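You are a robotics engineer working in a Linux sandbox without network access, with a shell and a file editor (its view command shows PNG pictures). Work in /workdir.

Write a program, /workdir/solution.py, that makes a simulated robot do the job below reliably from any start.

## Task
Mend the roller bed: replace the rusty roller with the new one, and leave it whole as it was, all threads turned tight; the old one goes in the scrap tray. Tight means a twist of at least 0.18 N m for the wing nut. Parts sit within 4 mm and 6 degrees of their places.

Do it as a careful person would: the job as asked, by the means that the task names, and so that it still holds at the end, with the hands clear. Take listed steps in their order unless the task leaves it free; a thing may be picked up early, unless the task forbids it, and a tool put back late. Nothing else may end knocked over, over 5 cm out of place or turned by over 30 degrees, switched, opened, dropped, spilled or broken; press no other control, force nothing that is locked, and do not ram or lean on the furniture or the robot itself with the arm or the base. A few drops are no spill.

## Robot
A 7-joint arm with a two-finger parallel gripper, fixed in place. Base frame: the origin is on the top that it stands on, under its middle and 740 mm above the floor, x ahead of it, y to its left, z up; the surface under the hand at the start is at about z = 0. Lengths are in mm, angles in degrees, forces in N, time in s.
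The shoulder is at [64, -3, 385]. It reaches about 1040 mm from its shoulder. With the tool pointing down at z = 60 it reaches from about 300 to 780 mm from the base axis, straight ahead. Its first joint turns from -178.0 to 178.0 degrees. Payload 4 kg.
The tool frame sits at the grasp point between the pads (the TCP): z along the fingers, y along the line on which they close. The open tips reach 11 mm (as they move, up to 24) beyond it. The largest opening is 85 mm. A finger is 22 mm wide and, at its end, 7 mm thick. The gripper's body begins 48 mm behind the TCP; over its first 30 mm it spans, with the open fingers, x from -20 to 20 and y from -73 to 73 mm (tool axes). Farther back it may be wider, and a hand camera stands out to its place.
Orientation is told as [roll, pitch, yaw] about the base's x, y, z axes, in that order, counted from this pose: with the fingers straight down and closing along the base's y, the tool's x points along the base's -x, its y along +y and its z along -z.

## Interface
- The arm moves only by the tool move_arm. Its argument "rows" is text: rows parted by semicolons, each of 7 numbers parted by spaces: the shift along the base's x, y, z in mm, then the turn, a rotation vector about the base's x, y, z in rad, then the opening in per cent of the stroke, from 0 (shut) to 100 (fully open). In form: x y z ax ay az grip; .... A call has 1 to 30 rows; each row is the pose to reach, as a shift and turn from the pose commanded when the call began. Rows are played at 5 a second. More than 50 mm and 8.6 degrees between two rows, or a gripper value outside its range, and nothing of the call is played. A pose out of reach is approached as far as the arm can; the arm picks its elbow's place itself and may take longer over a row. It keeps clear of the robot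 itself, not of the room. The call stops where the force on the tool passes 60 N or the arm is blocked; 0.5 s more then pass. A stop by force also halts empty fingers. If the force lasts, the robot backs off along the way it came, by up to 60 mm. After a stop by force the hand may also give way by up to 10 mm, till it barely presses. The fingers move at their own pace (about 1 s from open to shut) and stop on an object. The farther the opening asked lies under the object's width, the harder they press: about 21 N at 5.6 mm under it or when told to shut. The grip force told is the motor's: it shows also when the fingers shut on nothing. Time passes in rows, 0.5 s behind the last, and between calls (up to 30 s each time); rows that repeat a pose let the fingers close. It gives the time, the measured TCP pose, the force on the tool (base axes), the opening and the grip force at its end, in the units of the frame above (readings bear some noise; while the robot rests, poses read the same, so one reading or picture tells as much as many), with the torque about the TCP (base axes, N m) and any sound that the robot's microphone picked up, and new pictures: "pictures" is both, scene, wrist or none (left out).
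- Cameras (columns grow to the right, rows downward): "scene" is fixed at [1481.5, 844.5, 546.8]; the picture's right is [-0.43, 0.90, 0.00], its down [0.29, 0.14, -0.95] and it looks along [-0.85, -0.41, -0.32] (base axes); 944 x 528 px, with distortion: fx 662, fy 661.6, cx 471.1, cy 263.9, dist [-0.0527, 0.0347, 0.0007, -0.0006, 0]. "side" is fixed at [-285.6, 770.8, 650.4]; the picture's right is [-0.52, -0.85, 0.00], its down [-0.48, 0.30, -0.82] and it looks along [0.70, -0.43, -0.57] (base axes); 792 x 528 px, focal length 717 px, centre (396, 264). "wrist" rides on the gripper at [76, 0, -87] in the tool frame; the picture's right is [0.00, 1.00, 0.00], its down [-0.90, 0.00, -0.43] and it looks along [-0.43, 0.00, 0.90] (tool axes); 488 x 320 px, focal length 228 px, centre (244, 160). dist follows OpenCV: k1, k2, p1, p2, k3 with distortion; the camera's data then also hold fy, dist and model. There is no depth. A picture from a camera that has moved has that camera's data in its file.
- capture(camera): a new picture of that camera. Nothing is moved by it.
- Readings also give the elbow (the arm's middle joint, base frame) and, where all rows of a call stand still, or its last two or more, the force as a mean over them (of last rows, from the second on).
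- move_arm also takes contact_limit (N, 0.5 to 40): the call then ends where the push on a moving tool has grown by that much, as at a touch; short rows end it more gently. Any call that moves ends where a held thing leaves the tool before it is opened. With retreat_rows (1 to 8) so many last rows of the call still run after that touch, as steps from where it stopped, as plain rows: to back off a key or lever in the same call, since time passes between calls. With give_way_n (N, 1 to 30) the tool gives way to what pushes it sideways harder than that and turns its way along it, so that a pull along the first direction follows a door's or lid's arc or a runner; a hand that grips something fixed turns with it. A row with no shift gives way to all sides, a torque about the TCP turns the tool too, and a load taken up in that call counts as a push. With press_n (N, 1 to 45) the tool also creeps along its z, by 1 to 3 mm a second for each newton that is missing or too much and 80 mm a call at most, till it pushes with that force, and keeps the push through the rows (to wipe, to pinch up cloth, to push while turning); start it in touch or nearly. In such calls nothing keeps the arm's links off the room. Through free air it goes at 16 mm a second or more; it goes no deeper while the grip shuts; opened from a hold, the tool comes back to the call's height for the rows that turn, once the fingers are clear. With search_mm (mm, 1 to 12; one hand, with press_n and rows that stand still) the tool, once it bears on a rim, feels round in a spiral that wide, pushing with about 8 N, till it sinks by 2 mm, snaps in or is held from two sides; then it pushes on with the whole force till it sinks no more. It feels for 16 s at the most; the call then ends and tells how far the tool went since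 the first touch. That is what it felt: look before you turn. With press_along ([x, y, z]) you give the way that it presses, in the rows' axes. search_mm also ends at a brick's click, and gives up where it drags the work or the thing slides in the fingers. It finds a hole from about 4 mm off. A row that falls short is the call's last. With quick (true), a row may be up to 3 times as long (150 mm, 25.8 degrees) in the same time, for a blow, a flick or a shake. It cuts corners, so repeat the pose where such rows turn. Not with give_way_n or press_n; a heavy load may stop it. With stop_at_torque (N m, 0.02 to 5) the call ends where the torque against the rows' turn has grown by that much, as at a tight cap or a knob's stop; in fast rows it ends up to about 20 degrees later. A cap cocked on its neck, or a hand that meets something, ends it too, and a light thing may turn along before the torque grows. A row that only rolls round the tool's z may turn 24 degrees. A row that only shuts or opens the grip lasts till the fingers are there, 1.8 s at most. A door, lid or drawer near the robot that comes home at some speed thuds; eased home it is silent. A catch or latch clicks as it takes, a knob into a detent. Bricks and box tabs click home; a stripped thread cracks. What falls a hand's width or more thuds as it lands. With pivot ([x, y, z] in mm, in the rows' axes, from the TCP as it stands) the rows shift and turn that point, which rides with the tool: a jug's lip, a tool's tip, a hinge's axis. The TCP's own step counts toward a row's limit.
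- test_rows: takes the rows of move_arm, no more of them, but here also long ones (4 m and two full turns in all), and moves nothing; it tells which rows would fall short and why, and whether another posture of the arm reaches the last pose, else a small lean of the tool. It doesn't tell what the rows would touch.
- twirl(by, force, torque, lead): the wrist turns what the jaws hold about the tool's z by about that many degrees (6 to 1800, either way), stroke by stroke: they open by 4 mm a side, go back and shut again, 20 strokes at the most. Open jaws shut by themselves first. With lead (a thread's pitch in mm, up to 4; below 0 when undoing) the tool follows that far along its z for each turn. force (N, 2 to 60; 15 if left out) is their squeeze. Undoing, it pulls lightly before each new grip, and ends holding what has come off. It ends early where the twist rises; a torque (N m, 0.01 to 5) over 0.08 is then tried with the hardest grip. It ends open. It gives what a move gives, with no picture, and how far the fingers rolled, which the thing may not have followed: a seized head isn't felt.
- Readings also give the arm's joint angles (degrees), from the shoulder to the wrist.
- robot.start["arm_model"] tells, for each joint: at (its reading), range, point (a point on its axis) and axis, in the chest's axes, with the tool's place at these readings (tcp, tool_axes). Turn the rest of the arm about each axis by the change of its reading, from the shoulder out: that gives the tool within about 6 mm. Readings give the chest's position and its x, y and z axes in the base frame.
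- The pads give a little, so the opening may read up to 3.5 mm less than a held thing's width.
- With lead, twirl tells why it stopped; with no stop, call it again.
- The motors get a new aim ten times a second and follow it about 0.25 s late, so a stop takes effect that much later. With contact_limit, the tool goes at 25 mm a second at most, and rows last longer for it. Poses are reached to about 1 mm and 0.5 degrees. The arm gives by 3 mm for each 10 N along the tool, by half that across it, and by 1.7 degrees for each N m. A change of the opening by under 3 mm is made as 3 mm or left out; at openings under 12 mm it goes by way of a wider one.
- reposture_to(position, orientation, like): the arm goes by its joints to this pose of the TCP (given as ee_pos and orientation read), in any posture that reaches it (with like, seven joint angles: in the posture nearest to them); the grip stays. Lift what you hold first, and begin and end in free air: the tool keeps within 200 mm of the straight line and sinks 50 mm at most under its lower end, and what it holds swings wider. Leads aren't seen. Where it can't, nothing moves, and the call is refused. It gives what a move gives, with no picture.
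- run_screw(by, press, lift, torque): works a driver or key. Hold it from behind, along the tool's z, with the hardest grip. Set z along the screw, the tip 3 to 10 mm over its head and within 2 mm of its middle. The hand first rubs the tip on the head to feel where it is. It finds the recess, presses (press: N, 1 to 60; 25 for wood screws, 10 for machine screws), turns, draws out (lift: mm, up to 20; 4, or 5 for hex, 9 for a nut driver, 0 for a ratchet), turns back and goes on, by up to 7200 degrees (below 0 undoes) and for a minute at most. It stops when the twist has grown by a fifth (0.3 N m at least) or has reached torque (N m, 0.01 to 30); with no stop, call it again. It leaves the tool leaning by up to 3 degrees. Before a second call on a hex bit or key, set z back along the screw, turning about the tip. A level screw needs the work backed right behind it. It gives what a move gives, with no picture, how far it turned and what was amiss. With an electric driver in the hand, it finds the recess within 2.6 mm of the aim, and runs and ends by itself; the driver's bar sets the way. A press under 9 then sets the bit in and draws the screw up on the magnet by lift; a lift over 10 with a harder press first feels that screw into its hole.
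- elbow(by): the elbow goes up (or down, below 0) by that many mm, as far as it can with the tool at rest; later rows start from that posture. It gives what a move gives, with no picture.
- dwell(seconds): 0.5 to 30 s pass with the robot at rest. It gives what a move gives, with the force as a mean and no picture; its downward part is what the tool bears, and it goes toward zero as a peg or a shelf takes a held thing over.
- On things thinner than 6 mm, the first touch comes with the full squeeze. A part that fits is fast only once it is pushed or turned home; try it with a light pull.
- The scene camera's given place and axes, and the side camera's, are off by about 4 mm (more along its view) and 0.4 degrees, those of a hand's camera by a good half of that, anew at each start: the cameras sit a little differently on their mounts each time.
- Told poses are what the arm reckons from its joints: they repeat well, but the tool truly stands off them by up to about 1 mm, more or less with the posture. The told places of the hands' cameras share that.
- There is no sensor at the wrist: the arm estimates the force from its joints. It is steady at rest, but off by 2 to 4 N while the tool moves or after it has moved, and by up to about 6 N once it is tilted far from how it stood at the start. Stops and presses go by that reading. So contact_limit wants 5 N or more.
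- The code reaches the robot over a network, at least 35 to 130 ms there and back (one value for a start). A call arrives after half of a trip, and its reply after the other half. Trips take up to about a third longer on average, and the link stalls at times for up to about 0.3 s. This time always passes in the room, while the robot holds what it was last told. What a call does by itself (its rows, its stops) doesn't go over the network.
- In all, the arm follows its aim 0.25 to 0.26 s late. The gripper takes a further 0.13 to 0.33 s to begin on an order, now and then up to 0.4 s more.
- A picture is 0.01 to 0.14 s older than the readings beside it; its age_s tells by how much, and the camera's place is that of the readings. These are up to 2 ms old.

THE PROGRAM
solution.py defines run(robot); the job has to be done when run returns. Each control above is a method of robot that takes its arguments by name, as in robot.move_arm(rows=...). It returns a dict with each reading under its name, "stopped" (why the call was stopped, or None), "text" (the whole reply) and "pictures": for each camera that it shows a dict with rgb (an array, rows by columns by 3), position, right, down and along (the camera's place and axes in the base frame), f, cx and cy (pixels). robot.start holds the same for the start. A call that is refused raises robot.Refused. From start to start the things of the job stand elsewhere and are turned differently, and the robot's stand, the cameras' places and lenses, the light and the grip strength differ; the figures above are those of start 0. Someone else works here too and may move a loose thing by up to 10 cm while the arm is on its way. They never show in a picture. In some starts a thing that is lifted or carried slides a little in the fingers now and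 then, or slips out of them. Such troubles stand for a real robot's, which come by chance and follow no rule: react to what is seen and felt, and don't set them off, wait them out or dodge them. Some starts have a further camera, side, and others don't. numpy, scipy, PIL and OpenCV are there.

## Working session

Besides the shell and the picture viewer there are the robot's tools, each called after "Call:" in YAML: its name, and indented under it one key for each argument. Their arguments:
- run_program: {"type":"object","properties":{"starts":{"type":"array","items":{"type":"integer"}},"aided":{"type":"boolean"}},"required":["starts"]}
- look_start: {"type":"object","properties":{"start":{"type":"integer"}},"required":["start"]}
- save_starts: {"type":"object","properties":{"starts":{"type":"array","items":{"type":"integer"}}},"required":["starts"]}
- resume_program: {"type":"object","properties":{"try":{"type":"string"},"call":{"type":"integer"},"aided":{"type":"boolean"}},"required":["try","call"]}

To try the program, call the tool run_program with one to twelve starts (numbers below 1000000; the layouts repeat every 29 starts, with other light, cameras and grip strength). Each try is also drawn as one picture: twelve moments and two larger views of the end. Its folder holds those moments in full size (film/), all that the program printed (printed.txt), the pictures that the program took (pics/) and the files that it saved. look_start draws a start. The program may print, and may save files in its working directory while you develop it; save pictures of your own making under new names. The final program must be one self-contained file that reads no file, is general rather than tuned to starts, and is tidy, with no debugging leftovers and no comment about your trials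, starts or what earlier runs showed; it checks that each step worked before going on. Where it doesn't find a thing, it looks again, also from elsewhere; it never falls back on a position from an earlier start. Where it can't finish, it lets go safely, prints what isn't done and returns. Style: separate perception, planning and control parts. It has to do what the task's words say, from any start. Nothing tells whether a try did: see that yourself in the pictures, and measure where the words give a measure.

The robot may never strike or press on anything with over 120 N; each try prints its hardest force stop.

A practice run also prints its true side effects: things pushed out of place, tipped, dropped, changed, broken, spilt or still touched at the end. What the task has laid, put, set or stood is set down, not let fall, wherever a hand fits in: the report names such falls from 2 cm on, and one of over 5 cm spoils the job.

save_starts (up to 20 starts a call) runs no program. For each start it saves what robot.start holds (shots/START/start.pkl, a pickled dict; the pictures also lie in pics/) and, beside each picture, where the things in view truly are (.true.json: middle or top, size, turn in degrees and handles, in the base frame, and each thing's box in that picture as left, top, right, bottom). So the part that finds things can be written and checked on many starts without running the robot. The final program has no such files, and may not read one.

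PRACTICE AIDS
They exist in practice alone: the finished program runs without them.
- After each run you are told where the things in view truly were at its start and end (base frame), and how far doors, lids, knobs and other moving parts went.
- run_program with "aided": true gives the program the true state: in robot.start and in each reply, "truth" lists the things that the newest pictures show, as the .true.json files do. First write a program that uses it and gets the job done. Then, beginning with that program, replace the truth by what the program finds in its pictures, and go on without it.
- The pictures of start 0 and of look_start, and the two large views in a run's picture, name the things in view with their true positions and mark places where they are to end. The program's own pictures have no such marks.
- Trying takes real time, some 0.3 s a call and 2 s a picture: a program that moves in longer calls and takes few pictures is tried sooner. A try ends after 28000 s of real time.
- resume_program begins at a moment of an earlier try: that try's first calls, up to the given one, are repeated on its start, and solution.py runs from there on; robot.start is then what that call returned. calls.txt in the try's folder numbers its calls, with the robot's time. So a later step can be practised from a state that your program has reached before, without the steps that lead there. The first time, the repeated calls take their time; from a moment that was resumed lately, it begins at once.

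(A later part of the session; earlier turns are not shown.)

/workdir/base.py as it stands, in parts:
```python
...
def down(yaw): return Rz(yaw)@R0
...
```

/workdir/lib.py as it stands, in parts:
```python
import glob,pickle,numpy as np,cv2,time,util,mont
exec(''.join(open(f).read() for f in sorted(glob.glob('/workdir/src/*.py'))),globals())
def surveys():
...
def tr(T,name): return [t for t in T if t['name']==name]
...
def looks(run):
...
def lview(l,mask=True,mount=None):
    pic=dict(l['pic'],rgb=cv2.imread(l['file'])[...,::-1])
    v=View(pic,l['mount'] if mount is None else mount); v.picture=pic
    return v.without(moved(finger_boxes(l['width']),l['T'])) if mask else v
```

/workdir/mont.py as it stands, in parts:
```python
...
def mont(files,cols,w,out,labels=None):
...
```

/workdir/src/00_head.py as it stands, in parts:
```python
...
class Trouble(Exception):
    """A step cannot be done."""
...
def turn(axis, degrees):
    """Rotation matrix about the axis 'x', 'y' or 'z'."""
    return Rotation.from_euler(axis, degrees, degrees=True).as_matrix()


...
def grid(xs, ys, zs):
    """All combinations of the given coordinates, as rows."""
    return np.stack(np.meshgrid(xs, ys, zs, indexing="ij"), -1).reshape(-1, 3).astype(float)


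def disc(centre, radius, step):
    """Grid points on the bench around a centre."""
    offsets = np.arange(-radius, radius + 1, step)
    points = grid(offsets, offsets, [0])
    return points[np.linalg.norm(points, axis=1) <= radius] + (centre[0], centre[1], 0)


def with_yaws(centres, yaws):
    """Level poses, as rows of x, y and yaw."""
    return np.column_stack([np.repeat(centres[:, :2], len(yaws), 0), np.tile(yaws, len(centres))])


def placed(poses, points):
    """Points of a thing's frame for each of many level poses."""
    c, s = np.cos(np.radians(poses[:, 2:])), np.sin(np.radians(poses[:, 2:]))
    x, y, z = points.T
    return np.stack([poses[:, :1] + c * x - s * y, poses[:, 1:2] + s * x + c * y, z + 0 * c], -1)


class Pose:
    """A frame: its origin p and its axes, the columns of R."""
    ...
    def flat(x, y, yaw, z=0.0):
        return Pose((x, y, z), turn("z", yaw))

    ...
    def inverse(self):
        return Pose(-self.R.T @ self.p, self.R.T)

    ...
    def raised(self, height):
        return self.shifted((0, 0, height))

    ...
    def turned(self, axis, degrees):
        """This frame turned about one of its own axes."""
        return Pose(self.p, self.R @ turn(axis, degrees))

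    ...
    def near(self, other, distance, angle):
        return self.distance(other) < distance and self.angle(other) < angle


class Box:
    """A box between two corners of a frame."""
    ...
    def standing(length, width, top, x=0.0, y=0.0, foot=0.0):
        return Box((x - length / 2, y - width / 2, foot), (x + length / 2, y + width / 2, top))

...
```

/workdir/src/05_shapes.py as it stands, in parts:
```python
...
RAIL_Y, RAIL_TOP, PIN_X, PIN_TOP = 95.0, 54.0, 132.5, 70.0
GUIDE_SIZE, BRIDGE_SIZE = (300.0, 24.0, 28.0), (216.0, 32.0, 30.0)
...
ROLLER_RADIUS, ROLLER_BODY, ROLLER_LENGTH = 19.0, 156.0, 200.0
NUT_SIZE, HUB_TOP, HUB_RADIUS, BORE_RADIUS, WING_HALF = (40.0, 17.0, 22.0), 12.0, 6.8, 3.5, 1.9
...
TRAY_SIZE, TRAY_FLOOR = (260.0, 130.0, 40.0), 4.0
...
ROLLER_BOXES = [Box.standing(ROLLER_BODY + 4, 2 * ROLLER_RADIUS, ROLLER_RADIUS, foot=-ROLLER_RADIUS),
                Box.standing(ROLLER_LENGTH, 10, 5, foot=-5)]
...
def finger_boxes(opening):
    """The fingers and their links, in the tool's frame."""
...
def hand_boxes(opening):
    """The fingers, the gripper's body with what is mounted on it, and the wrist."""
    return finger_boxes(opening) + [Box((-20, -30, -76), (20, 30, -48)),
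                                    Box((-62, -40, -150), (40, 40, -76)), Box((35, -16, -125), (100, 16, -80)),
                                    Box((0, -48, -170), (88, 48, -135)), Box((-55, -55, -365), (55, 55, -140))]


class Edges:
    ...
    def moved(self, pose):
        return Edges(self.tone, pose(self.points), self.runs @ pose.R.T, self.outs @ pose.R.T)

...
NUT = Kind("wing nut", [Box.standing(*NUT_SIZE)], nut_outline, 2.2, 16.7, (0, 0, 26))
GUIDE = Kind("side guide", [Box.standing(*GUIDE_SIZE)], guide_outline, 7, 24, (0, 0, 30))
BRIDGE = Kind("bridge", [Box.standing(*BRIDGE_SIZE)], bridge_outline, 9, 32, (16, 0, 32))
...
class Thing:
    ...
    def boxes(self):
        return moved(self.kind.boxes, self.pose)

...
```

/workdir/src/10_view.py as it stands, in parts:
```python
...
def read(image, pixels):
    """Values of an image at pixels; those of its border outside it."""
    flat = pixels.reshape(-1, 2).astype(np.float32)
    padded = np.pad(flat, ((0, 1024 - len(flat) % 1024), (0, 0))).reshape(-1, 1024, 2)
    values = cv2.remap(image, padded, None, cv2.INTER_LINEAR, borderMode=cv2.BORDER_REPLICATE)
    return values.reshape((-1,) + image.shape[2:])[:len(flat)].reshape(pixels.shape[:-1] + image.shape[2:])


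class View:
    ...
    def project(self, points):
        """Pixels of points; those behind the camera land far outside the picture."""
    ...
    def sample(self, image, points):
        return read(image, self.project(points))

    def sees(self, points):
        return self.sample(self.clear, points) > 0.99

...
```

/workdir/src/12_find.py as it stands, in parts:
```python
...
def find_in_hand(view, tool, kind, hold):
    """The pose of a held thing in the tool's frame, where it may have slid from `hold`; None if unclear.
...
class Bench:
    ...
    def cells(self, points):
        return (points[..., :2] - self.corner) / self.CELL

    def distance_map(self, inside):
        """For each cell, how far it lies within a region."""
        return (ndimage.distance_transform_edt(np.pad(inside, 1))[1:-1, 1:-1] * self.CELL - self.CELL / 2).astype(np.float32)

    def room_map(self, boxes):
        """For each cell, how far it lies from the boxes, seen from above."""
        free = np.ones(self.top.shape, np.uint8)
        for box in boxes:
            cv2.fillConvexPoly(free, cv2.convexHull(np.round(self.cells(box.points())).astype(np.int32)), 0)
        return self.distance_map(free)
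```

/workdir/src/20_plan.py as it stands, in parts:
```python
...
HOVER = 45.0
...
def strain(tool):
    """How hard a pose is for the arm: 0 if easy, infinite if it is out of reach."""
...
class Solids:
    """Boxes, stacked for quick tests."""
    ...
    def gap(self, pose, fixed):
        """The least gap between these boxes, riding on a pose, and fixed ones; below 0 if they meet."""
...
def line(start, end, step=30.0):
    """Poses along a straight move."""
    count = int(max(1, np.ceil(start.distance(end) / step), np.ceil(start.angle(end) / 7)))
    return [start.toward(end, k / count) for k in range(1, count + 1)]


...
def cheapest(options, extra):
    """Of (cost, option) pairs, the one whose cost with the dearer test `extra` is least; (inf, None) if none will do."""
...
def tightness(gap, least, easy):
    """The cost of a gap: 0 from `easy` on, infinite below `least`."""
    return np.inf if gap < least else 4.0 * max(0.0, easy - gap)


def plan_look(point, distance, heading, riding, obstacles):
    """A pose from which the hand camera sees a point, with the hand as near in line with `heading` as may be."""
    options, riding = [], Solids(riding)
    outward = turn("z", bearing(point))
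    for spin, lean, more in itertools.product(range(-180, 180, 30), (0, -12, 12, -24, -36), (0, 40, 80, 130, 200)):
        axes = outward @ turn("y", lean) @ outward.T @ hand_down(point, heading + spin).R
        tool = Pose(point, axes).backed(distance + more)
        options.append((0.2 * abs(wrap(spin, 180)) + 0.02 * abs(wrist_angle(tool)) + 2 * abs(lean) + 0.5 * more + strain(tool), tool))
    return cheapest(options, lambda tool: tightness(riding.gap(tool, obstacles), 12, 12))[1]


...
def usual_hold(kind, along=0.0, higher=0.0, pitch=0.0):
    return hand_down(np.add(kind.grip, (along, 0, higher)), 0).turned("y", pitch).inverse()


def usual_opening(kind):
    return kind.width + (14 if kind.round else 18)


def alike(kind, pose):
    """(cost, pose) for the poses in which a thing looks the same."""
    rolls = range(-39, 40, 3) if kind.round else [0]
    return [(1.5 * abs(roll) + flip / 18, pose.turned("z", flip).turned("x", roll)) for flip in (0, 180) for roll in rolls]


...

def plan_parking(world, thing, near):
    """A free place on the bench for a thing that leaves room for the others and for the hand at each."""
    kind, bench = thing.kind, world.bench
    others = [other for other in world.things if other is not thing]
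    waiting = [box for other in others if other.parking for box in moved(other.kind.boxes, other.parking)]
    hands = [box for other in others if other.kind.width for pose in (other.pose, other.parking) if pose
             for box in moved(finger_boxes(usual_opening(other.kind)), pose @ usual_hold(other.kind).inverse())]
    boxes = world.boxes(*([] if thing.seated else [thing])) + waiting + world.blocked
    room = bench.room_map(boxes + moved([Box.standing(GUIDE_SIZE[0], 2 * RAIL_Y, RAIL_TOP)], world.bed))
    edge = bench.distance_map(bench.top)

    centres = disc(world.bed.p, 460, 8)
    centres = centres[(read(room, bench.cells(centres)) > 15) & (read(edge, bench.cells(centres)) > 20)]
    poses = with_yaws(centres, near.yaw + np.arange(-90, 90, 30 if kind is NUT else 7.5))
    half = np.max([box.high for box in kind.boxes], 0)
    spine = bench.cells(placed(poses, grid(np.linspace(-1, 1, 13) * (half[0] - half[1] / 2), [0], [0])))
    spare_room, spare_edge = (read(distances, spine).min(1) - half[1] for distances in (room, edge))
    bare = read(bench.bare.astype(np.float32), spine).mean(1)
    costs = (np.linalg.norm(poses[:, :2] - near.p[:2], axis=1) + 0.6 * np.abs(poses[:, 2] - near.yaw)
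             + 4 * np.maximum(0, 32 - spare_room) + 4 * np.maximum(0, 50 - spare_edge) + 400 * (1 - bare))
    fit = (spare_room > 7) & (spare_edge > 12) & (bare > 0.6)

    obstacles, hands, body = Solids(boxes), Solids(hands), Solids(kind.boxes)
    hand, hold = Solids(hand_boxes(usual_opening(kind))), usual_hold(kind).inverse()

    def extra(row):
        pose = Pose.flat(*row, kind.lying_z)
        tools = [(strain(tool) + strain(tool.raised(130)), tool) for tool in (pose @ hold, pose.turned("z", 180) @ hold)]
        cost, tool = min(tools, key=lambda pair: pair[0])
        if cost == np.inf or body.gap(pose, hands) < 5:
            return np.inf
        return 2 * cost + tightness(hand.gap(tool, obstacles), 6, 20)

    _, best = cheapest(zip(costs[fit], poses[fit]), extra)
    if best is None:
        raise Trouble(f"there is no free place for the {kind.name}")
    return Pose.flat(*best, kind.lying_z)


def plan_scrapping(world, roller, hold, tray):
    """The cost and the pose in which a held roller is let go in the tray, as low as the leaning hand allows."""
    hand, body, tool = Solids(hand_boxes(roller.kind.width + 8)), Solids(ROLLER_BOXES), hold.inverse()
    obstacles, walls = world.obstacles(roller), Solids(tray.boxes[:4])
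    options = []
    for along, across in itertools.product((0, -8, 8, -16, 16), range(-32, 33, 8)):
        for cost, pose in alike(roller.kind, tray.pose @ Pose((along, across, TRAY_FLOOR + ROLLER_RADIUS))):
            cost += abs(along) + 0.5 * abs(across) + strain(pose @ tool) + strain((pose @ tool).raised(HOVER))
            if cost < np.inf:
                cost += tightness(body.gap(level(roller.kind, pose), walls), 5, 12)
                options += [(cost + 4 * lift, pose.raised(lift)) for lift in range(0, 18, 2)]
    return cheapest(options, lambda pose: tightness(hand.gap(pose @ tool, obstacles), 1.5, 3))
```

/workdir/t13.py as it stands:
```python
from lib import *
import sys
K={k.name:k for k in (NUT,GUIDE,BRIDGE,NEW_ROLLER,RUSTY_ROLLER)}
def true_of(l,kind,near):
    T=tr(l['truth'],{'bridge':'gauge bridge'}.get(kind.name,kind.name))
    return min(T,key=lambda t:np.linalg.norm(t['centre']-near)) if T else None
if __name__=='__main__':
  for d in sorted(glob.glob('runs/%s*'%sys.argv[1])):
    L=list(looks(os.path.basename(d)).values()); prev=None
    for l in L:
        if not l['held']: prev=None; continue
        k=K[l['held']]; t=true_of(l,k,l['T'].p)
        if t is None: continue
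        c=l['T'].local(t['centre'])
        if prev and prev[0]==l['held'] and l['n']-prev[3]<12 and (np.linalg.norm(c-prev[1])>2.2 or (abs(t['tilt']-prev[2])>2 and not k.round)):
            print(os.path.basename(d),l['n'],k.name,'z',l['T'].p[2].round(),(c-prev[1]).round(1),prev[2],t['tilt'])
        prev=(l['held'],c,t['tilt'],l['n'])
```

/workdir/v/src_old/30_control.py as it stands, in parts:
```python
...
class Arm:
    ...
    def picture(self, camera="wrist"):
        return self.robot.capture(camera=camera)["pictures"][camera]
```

```bash
cd /workdir; cat > t12.py <<'E'
from lib import *
L=looks('017_start4')
print([n for n in L if n>250])
ims=[]
for n in (256,261):
    v=lview(L[n]); print(tr(L[n]['truth'],'scrap tray'))
    ims.append(v.picture['rgb'][...,::-1])
L=looks('017_start7'); print([n for n in L if n>450])
for n in [n for n in L if n>455][:2]:
    v=lview(L[n]); ims.append(v.picture['rgb'][...,::-1]); print(tr(L[n]['truth'],'wing nut'))
mont.mont(ims,2,640,'v/a.png')
E
python3 t12.py
```

```text
[251, 253, 256, 257, 261, 264, 265, 269, 270, 271, 275, 276, 277, 281, 284, 289]
[{'name': 'scrap tray', 'centre': [130.0, 292.0, 20.0], 'size': [130.0, 260.0, 40.0], 'yaw': 151.0, 'tilt': 0, 'foot_top_z': [0.0, 40.0]}]
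[{'name': 'scrap tray', 'centre': [130.0, 292.0, 20.0], 'size': [130.0, 260.0, 40.0], 'yaw': 151.0, 'tilt': 0, 'foot_top_z': [0.0, 40.0]}]
[451, 453, 460, 462, 465, 468, 471, 474, 477, 480, 483]
[{'name': 'wing nut', 'centre': [654.0, 18.0, 123.0], 'size': [40.0, 17.0, 22.0], 'yaw': -128.0, 'tilt': 0, 'foot_top_z': [112.0, 134.0]}, {'name': 'wing nut', 'centre': [553.0, -331.0, 8.0], 'size': [40.0, 17.0, 22.0], 'yaw': -29.0, 'tilt': 90, 'foot_top_z': [-6.0, 22.0]}]
[{'name': 'wing nut', 'centre': [654.0, 18.0, 123.0], 'size': [40.0, 17.0, 22.0], 'yaw': -128.0, 'tilt': 0, 'foot_top_z': [112.0, 134.0]}, {'name': 'wing nut', 'centre': [553.0, -331.0, 8.0], 'size': [40.0, 17.0, 22.0], 'yaw': -29.0, 'tilt': 90, 'foot_top_z': [-6.0, 22.0]}]
```

View /workdir/v/a.png

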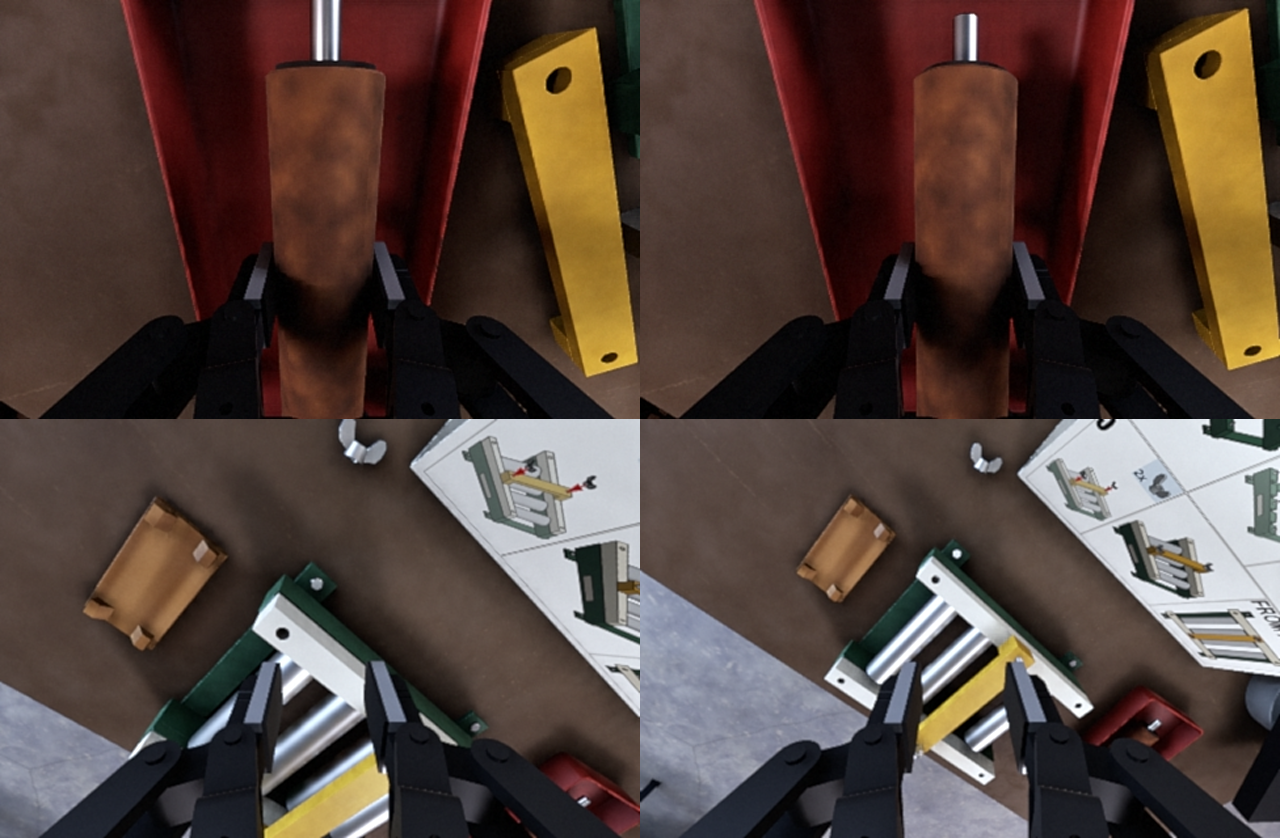

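```bash
cd /workdir
cat > t12.py <<'E'
from lib import *
from t13 import K,true_of
L=looks('017_start4')
for n in (277,281,284,289): print(n,L[n]['T'].p,[(t['centre'],t['yaw']) for t in tr(L[n]['truth'],'scrap tray')])
np.set_printoptions(precision=1,suppress=True)
for d in sorted(glob.glob('runs/01[67]*')):
    L=list(looks(os.path.basename(d)).values()); out=[]
    for k in (NUT,GUIDE,BRIDGE):
        A=[];b=[]
        for l in L:
            if l['held']!=k.name: continue
            h=find_in_hand(lview(l),l['T'],k,Pose(*l['hold'])); t=true_of(l,k,l['T'].p)
            if h is None or t is None or t['tilt']>1: continue
            e=(l['T']@h)((0,0,k.boxes[0].high[2]/2))-t['centre']
            A.append(np.c_[l['T'].R[:2,:2],np.eye(2)]); b.append(e)
        if not b: continue
        b=np.array(b); A=np.vstack(A); x=np.linalg.solve(A.T@A+.3*np.eye(4),A.T@b[:,:2].ravel())
        out.append('%s hand%s world%s z%.1f r%.1f'%(k.name[-5:],x[:2],x[2:],b[:,2].mean(),(A@x-b[:,:2].ravel()).std()))
    print(d[-6:],L[-1]['mount'],' | '.join(out))
E
python3 t12.py
```

```text
277 [142.1 298.2  76. ] [([130.0, 292.0, 20.0], 151.0)]
281 [142.1 298.3  75.5] [([130.0, 292.0, 20.0], 151.0)]
284 [ 31.  419.9  73. ] [([77.0, 379.0, 20.0], 173.0)]
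289 [ 30.8 419.   62.4] [([74.0, 380.0, 20.0], 174.0)]
start0 [-0.2  1.   7.  -0.2 -0.1 -0.2] g nut hand[0.7 0.4] world[-0.1 -0.2] z0.5 r0.4 | guide hand[-0.3  0.5] world[-0.2 -0.2] z0.6 r0.3 | ridge hand[-0.   0.3] world[-0.2 -0.6] z-0.0 r0.2
start1 [ 0.2 -0.6 -1.3  0.1  0.1  0.2] g nut hand[ 1.6 -0.9] world[ 1.5 -0.1] z-0.0 r0.5 | guide hand[ 0.5 -0.2] world[0.2 0.5] z-0.3 r0.3 | ridge hand[-0.  -0.3] world[ 0.5 -0.2] z-0.7 r0.3
start2 [ 1.8  1.9 -0.7 -0.1 -0.1 -0.1] g nut hand[ 0.9 -0.5] world[ 0.9 -1. ] z-0.0 r0.3 | guide hand[ 0.8 -0.1] world[ 0.6 -0.1] z0.0 r0.3 | ridge hand[-0.1  0. ] world[ 0.9 -0.1] z-0.7 r0.2
start3 [ 0.1  0.7 -3.7  0.  -0.2 -0.1] g nut hand[1.5 0.3] world[-0.4  0.5] z-0.2 r0.4 | guide hand[-0.2  0.4] world[-0.7  0.5] z-1.0 r0.3 | ridge hand[0.4 0.3] world[-0.6  0.4] z-0.6 r0.2
start4 [-1.2 -1.   0.7 -0.1 -0.2  0.2] g nut hand[1.  0.7] world[ 0.9 -0.2] z-0.1 r0.3 | guide hand[0.2 0.2] world[ 0.2 -0.2] z-0.2 r0.5 | ridge hand[-0.5  0.2] world[ 0.2 -0.5] z-0.8 r0.2
start5 [-0.2  1.8  0.2 -0.1 -0.3  0.1] g nut hand[ 0.3 -0.2] world[0.1 0.1] z0.2 r0.2 | guide hand[-0.5 -0.1] world[-0.8 -0.3] z-0.2 r0.3 | ridge hand[-0.2 -0.2] world[-0.7 -0. ] z-0.1 r0.4
start6 [ 0.5 -1.2 -0.5  0.1 -0.2  0. ] g nut hand[ 1.4 -0.1] world[ 0.4 -0.1] z0.0 r0.3 | guide hand[-0.   0.1] world[ 0.1 -0.1] z-0.5 r0.3 | ridge hand[0.  0.3] world[0.2 0.3] z0.1 r0.2
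start7 [-1.3 -0.3  4.4  0.3  0.1  0.2] g nut hand[1.2 0.3] world[ 0.  -0.2] z0.1 r0.5 | guide hand[0.2 0.3] world[ 0.2 -0.2] z0.7 r0.3 | ridge hand[0.1 0.3] world[ 0.  -0.3] z-0.2 r0.3
start8 [-1.3  2.6  2.2 -0.1  0.3 -0.1] g nut hand[ 0.5 -0.1] world[ 0.7 -0. ] z-0.1 r0.3 | guide hand[-0.5 -0.2] world[ 0.3 -0.3] z-0.2 r0.3 | ridge hand[-0.5  0.2] world[0.3 0.1] z-0.4 r0.2
```

```bash
cd /workdir; cat > t12.py <<'E'
from lib import *
ims=[]
for run,ns in (('017_start1',(416,418,420,423)),('017_start3',(364,366,368,371)),('017_start2',(465,467,490,493))):
  L=looks(run)
  for n in ns:
    l=L[n]; v=lview(l)
    k=5
    im=cv2.resize(v.picture['rgb'][...,::-1].copy(),None,fx=k,fy=k,interpolation=cv2.INTER_CUBIC)
    c=(v.project(l['T']((0,0,14)))*k).astype(int)
    ims.append(im[c[1]-190:c[1]+190,c[0]-140:c[0]+140])
L=looks('017_start7')
for n in (460,462):
    l=L[n]; v=lview(l); k=8
    im=cv2.resize(v.picture['rgb'][...,::-1].copy(),None,fx=k,fy=k,interpolation=cv2.INTER_CUBIC)
    c=(v.project(np.array([553,-331,8.]))*k).astype(int); im=np.pad(im,((200,200),(0,0),(0,0)))
    ims.append(im[c[1]+10:c[1]+390,c[0]-140:c[0]+140])
mont.mont(ims,5,280,'v/a.png')
E
python3 t12.py
```

```text
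(no output)
```

View /workdir/v/a.png

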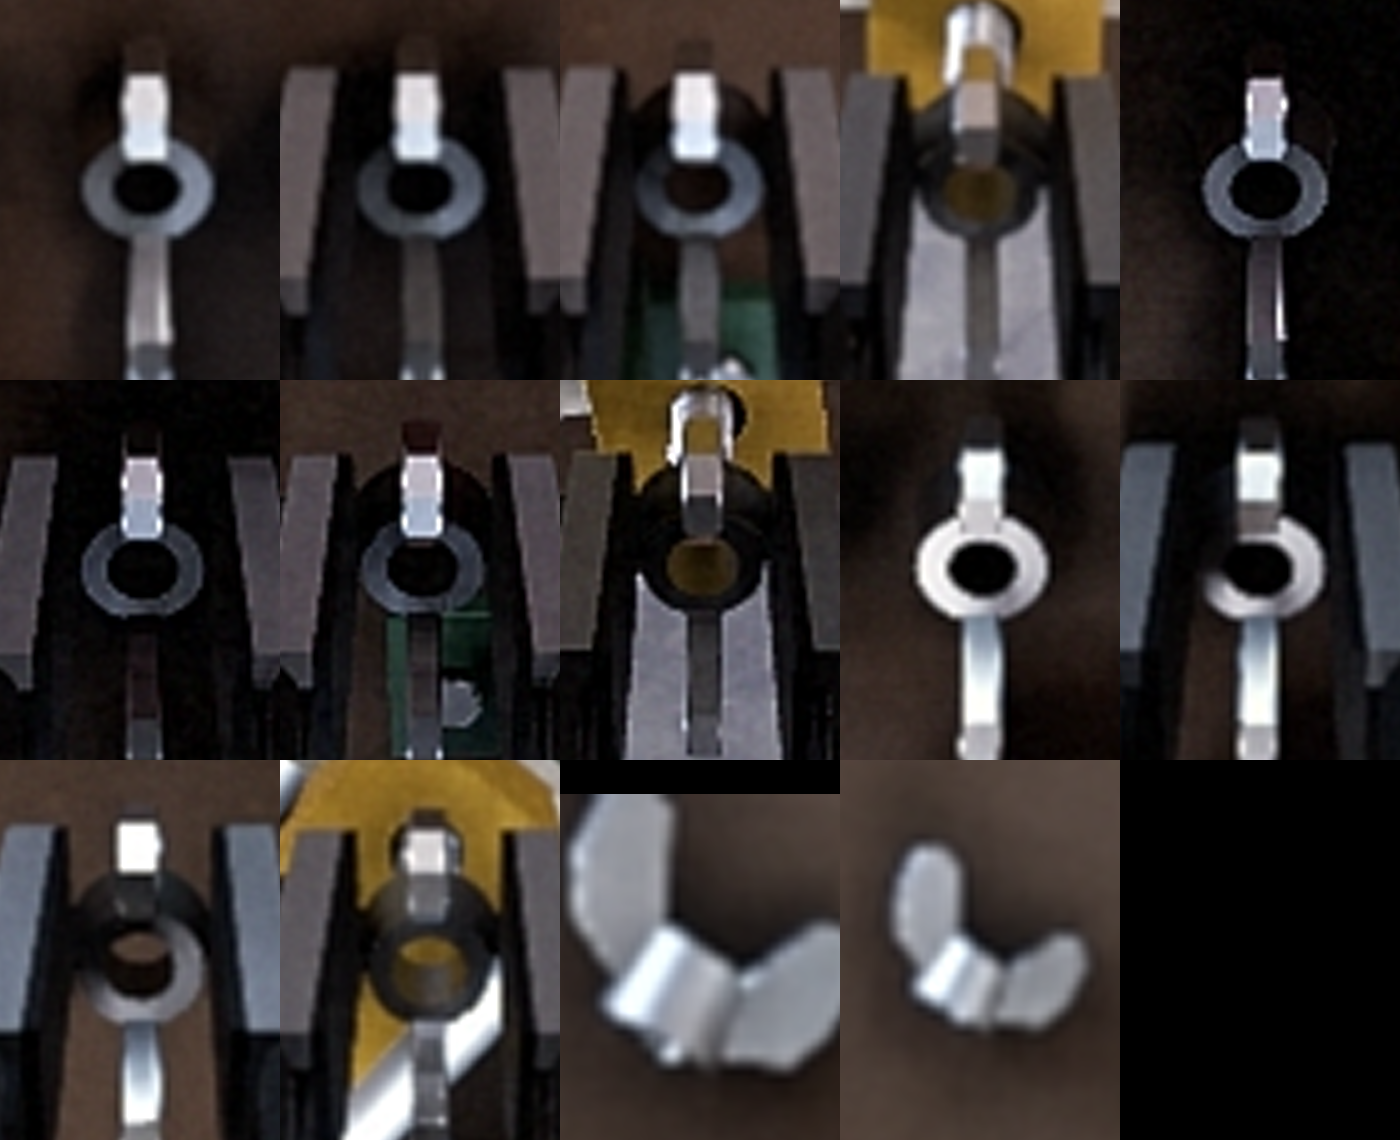

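```bash
cd /workdir; cat > t12.py <<'E'
from lib import *
L=looks('017_start7'); ims=[]
c=np.array([553,-331,8.])
for n in L:
    if n<456: continue
    v=lview(L[n]); u=v.project(c)
    print(n,u.round(),np.linalg.norm(v.camera.p-c).round(),v.sees(c[None]))
for n in (460,462):
  for yaw,roll in ((-29,17),(-29,-17)):
    v=lview(L[n]); P=Pose(c,turn('z',yaw)@turn('y',roll)@turn('x',-90))
    X,Z=np.meshgrid(np.arange(-26,26,.15),np.arange(16,-16,-.15))
    im=v.sample(v.rgb,P(np.stack([X,0*X+0,Z],-1)))[...,::-1]; im=(im*255).astype(np.uint8).copy()
    for x in range(-25,26,5): cv2.line(im,(int((x+26)/.15),0),(int((x+26)/.15),999),(0,120,0),1)
    for z in range(-11,16,5): cv2.line(im,(0,int((16-z)/.15)),(999,int((16-z)/.15)),(0,120,0),1)
    ims.append(im)
mont.mont(ims,2,520,'v/a.png')
E
python3 t12.py
```

```text
460 [275.  20.] 268.0 [ True]
462 [263.  31.] 407.0 [ True]
465 [532. -82.] 455.0 [False]
468 [294. 124.] 400.0 [ True]
471 [194. 266.] 598.0 [False]
474 [168.  -5.] 396.0 [False]
477 [250. 141.] 219.0 [ True]
480 [271. 312.] 736.0 [ True]
483 [386. 271.] 583.0 [False]
```

View /workdir/v/a.png

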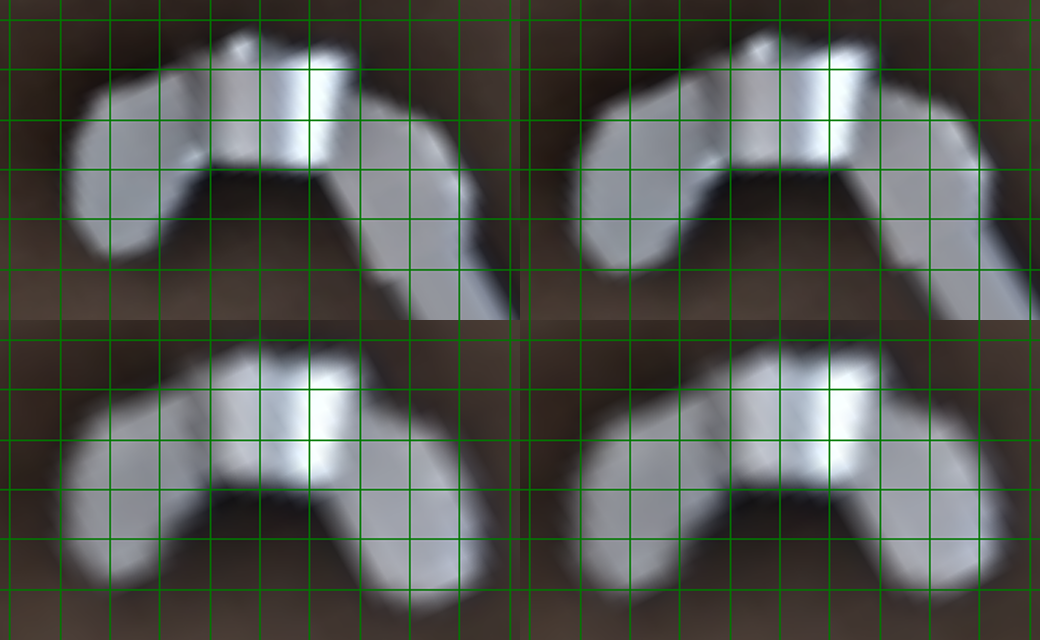

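```bash
cd /workdir
cat t10.py; cat t7.py | head -30
```

```text
from lib import *
import sys
np.set_printoptions(precision=0,suppress=True,linewidth=200)
class FakeBench(Bench):
    def __init__(s,bed):
        s.corner=bed.p[:2]-s.REACH; o=np.arange(0,2*s.REACH,s.CELL)
        P=bed.local(grid(s.corner[0]+o,s.corner[1]+o,[0]).reshape(len(o),-1,3).transpose(1,0,2))
        s.bare=(P[...,1]>-200)&(P[...,1]<420)&(abs(P[...,0])<480); s.top=s.bare.astype(np.uint8)
def world_of(i):
    T=util.load(i)[1]
    if i+29<40: T+=util.load(i+29)[1]
    for k,S in SV.items():
        if k==i: T+=[t for d in S['data'] for t in d['truth']]
    b=tr(T,'gauge bridge')[0]; bed=Pose.flat(*b['centre'][:2],b['yaw']); t=tr(T,'bed scrap')[0]
    if bed.local(t['top'])[0]<0: bed=bed.turned('z',180)
    w=World(); w.bed=bed; w.bench=FakeBench(bed); w.fixed+=moved(FRAME_BOXES,bed)+moved(REST_BOXES,bed@Pose.flat(-235,20,90))
    for x in (-96,-32,96): w.fixed+=moved(ROLLER_BOXES,bed@Pose.flat(x,0,90,47))
    for l in tr(T,'leaflet')[:1]: w.fixed+=moved(LEAFLET_BOXES,Pose.flat(*l['centre'][:2],l['yaw'])@Pose((0,-96.5,0)))
    def seated(k,p): p=bed@p; return Thing(k,p,p)
    r=(tr(T,'new roller') or [dict(centre=bed((-235,20,27)),yaw=bed.yaw)])[0]
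    w.things=[seated(GUIDE,Pose((0,y,54))) for y in(-95,95)]+[seated(BRIDGE,Pose.flat(0,0,90,82))]+[seated(NUT,Pose((0,y,112))) for y in(-95,95)]+[seated(RUSTY_ROLLER,Pose.flat(32,0,90,47)),Thing(NEW_ROLLER,Pose.flat(*r['centre'][:2],r['yaw']+90,r['centre'][2])),Thing(TRAY,Pose.flat(*t['top'][:2],t['yaw']+90))]
    return w
SV=dict(surveys())
def plot(w,extra=[]):
    im=np.full((380,560,3),255,np.uint8); f=lambda P:((w.bed.local(P)[:,:2]*(1,-1)+(560,500))/2).astype(np.int32)
    cv2.line(im,(0,350),(560,350),(0,0,0))
    for b in w.boxes(): cv2.polylines(im,[cv2.convexHull(f(b.points()))],True,(120,120,120))
    for b in extra: cv2.polylines(im,[cv2.convexHull(f(b.points()))],True,(0,0,255))
    return im
if __name__=='__main__':
  ims=[]
  for i in range(29):
    w=world_of(i); t0=time.time()
    try:
        for th in w.things[:5]: th.parking=plan_parking(w,th,th.pose)
        t1=time.time()
        for th in w.things[:5]: th.pose=th.parking
        rusty,new,tray=w.things[5:]
        g=plan_grip(w,rusty,lambda h:plan_scrapping(w,rusty,h,tray)[0]); sp=plan_scrapping(w,rusty,g.hold,tray)[1]; rusty.pose=sp; st=sp@g.hold.inverse()
        g2=plan_grip(w,new,lambda h:plan_setting(w,new,h,rusty.seat)[0])
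        lean=lambda t:round(np.degrees(np.arccos(min(1,-t.R[2,2]))))
        print(i,'scrap lean',lean(g.tool),lean(st),'drop',round(sp.p[2]-23),'| new lean',lean(g2.tool),g2.hold.p,g2.opening,round(hand_cost(g2.tool,g2.opening,w.obstacles(new))),plan_setting(w,new,g2.hold,rusty.seat)[0],round(t1-t0,1),round(time.time()-t1,1))
        ims.append(plot(w,[b for th in w.things[:5] for b in th.boxes]+moved(finger_boxes(48)[1:],g2.tool)))
    except Exception as e: print(i,'FAIL',repr(e)); ims.append(plot(w))
  mont.mont(ims,6,330,'v/a.png',list(range(29)))
from lib import *
import json
def boxdraw(im,v,boxes,T,k,o=(0,0),col=(0,255,0)):
    for b in boxes:
        c=(v.project(T(b.corners()))+.5-o)*k
        for a in range(8):
            for d in (1,2,4):
                if a&d==0: cv2.line(im,tuple(c[a].astype(int).tolist()),tuple(c[a|d].astype(int).tolist()),col,1)
if __name__=='__main__':
  ims=[]
  for i in range(40):
    s,T=util.load(i)
    for c in ('side','scene'):
        if c not in s['pictures']: continue
        v=View(s['pictures'][c]); t=tool_pose(s); d=t.local(v.camera.p); u=v.project(t((0,0,-100)))
        r=np.linalg.norm(d)
        if r<1400 and 40<u[1]<450 and 100<u[0]<v.rgb.shape[1]-100:
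            h=int(140*v.focal[0]/r); o=np.round(u-h).astype(int); 
            o=np.maximum(o,0)
            k=400/(2*h); im=cv2.resize((v.rgb[o[1]:o[1]+2*h,o[0]:o[0]+2*h,::-1]**.55*255).astype(np.uint8),(400,400),interpolation=cv2.INTER_CUBIC)
            boxdraw(im,v,hand_boxes(85)[-4:-1],t,k,o); ims.append((r,im,'%d %.0f'%(i,np.degrees(np.arctan2(d[1],d[0])))))
  ims.sort(key=lambda x:x[0]); ims=ims[:8]
  mont.mont([x[1] for x in ims],4,400,'v/a.png',[x[2] for x in ims])
```

```bash
cd /workdir; cat > ed.py <<'E'
def sub(f,a,b):
    f='/workdir/src/'+f if not f.endswith('dev.py') else f
    s=open(f).read(); assert s.count(a)==1,(f,a,s.count(a)); open(f,'w').write(s.replace(a,b))
def between(f,start,end,new):
    f='/workdir/src/'+f if not f.endswith('dev.py') else f
    s=open(f).read(); a=s.index(start); b=s.index(end,a+1) if end else len(s); open(f,'w').write(s[:a]+new+s[b:])
E
python3 - <<'E'
from ed import *
between('20_plan.py','def plan_parking','def plan_scrapping','''def plan_parking(world, thing, near):
    """A free place on the bench for a thing that leaves room for the others and for the hand at each.

    It is to be near, and the way there is to lead over bare bench, where a slip does no harm.
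    """
    kind, bench = thing.kind, world.bench
    others = [other for other in world.things if other is not thing]
    waiting = [box for other in others if other.parking for box in moved(other.kind.boxes, other.parking)]
    hands = [box for other in others if other.kind.width for pose in (other.pose, other.parking) if pose
             for box in moved(finger_boxes(usual_opening(other.kind)), pose @ usual_hold(other.kind).inverse())]
    boxes = world.boxes(*([] if thing.seated else [thing])) + waiting + world.blocked
    bed = moved([Box.standing(GUIDE_SIZE[0], 2 * RAIL_Y, RAIL_TOP)], world.bed)
    room, edge = bench.room_map(boxes + bed), bench.distance_map(bench.top)
    unsafe = ((bench.room_map(world.boxes(thing) + bed) < 20) | (edge < 35)).astype(np.float32)

    centres = disc(world.bed.p, 460, 8)
    centres = centres[(read(room, bench.cells(centres)) > 15) & (read(edge, bench.cells(centres)) > 20)]
    ways = near.p + (centres - near.p)[:, None] * np.linspace(0, 1, 24)[:, None]
    far = np.linalg.norm((centres - near.p)[:, :2], axis=1) * (1 + 2.5 * read(unsafe, bench.cells(ways)).mean(1))
    yaws = np.arange(-90, 90, 30 if kind is NUT else 7.5)
    poses = with_yaws(centres, near.yaw + yaws)
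    half = np.max([box.high for box in kind.boxes], 0)
    spine = bench.cells(placed(poses, grid(np.linspace(-1, 1, 13) * (half[0] - half[1] / 2), [0], [0])))
    spare_room, spare_edge = (read(distances, spine).min(1) - half[1] for distances in (room, edge))
    bare = read(bench.bare.astype(np.float32), spine).mean(1)
    costs = (np.add.outer(far, 0.6 * np.abs(yaws)).ravel()
             + 4 * np.maximum(0, 32 - spare_room) + 4 * np.maximum(0, 50 - spare_edge) + 400 * (1 - bare))
    fit = (spare_room > 7) & (spare_edge > 12) & (bare > 0.6)

    obstacles, hands, body = Solids(boxes), Solids(hands), Solids(kind.boxes)
    hand, hold = Solids(hand_boxes(usual_opening(kind))), usual_hold(kind).inverse()

    def extra(row):
        pose = Pose.flat(*row, kind.lying_z)
        tools = [(strain(tool) + strain(tool.raised(130)), tool) for tool in (pose @ hold, pose.turned("z", 180) @ hold)]
        cost, tool = min(tools, key=lambda pair: pair[0])
        if cost == np.inf or body.gap(pose, hands) < 5 or not open_above(body, pose, obstacles):
            return np.inf
        return 2 * cost + tightness(hand.gap(tool, obstacles), 6, 20)

    _, best = cheapest(zip(costs[fit], poses[fit]), extra)
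    if best is None:
        raise Trouble(f"there is no free place for the {kind.name}")
    return Pose.flat(*best, kind.lying_z)


''')
between('20_plan.py','def plan_scrapping',None,'''def plan_scrapping(world, roller, hold, tray):
    """The cost and the pose in which a held roller is let go in the tray, as low as the leaning hand allows."""
    hand, body, tool = Solids(hand_boxes(roller.kind.width + 8)), Solids(ROLLER_BOXES), hold.inverse()
    obstacles, around, walls = world.obstacles(roller), Solids(world.boxes(roller, tray)), Solids(tray.boxes[:4])
    options = []
    for along, across, yaw in itertools.product((0, -8, 8, -16, 16, -22, 22), range(-32, 33, 8), (0, -10, 10)):
        goal = tray.pose @ Pose.flat(along, across, yaw, TRAY_FLOOR + ROLLER_RADIUS)
        cost = abs(along) + 0.5 * abs(across) + 2 * abs(yaw) + tightness(body.gap(goal, walls), 2.5, 12)
        if cost < np.inf and open_above(body, goal, around):
            options += [(cost + more + strain(pose @ tool) + strain((pose @ tool).raised(HOVER)), pose)
                        for more, pose in alike(roller.kind, goal)]
    options = [(cost + 4 * lift, pose.raised(lift)) for cost, pose in options if cost < np.inf for lift in range(0, 18, 2)]
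    return cheapest(options, lambda pose: tightness(hand.gap(pose @ tool, obstacles), 1.5, 3))
''')
sub('20_plan.py','def plan_look(','''def open_above(body, pose, obstacles):
    """Whether a body can come straight down to a pose."""
    return all(body.gap(pose.raised(height), obstacles) > 3 for height in (20, 45, 70, 95, 130))


def plan_look(''')
E
sed -i 's/    w=World(); w.bed=bed/    w=World(); w.bed=bed/' t10.py; timeout 550 python3 t10.py 2>&1 | cut -c1-110
```

```text
0 scrap lean 0 0 drop 0 | new lean 6 [-4.  0. 10.] 52 0 10.0 0.6 0.9
1 scrap lean 20 23 drop 0 | new lean 0 [-4.  0. 10.] 52 0 0.0 0.6 5.9
2 scrap lean 0 0 drop 0 | new lean 6 [-4.  0. 10.] 52 0 10.0 0.5 1.1
3 scrap lean 0 18 drop 0 | new lean 3 [-4.  0. 10.] 52 0 0.0 0.6 3.4
4 scrap lean 0 3 drop 0 | new lean 6 [-4.  0. 10.] 52 0 10.0 0.5 0.9
5 scrap lean 0 15 drop 0 | new lean 0 [-4.  0. 10.] 52 0 0.0 0.4 3.3
6 scrap lean 0 18 drop 0 | new lean 12 [-28.   0.  15.] 52 0 0.0 0.6 3.7
7 scrap lean 0 0 drop 0 | new lean 3 [-4.  0. 10.] 52 0 10.0 0.6 1.8
8 scrap lean 10 12 drop 0 | new lean 0 [-4.  0. 10.] 52 0 0.0 0.5 4.5
9 scrap lean 0 39 drop 8 | new lean 3 [-4.  0. 10.] 52 0 0.0 0.5 8.0
10 FAIL Trouble('there is no free place for the bridge')
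11 scrap lean 10 34 drop 6 | new lean 3 [-4.  0. 10.] 52 0 0.0 0.7 7.8
12 scrap lean 0 9 drop 0 | new lean 0 [-40.   0.  10.] 52 0 0.0 0.5 2.5
13 scrap lean 20 31 drop 4 | new lean 18 [-28.   0.  15.] 52 5 0.9075616385434842 0.9 10.7
14 scrap lean 0 30 drop 4 | new lean 12 [-28.   0.  15.] 52 0 0.0 0.8 10.2
15 scrap lean 0 6 drop 0 | new lean 0 [-4.  0. 10.] 52 0 0.0 0.5 2.3
16 scrap lean 0 0 drop 0 | new lean 3 [-4.  0. 10.] 52 0 10.0 1.0 1.6
17 scrap lean 0 21 drop 2 | new lean 0 [-4.  0. 10.] 52 0 10.0 0.9 9.6
18 scrap lean 0 0 drop 0 | new lean 6 [-4.  0. 10.] 52 0 10.0 1.0 1.7
19 scrap lean 0 6 drop 0 | new lean 18 [-4.  0. 15.] 52 5 10.0 0.7 2.4
20 scrap lean 0 24 drop 4 | new lean 3 [-28.   0.  10.] 52 0 0.0 0.8 10.8
21 scrap lean 0 0 drop 0 | new lean 3 [-28.   0.  10.] 52 11 10.0 1.2 1.9
22 scrap lean 0 0 drop 0 | new lean 3 [-4.  0. 10.] 52 0 10.0 1.0 1.6
23 scrap lean 10 21 drop 2 | new lean 6 [-40.   0.  10.] 48 9 0.0 0.8 8.6
24 scrap lean 0 33 drop 6 | new lean 3 [-16.   0.  15.] 44 13 0.0 1.0 11.9
25 scrap lean 0 0 drop 0 | new lean 9 [-4.  0. 10.] 52 5 10.0 1.0 1.2
26 scrap lean 0 30 drop 4 | new lean 0 [-4.  0. 10.] 52 0 0.0 0.8 8.7
27 scrap lean 10 21 drop 2 | new lean 3 [-4.  0. 15.] 52 9 0.0 0.9 8.4
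28 scrap lean 0 0 drop 0 | new lean 6 [-4.  0. 10.] 52 0 10.0 1.0 1.7
```

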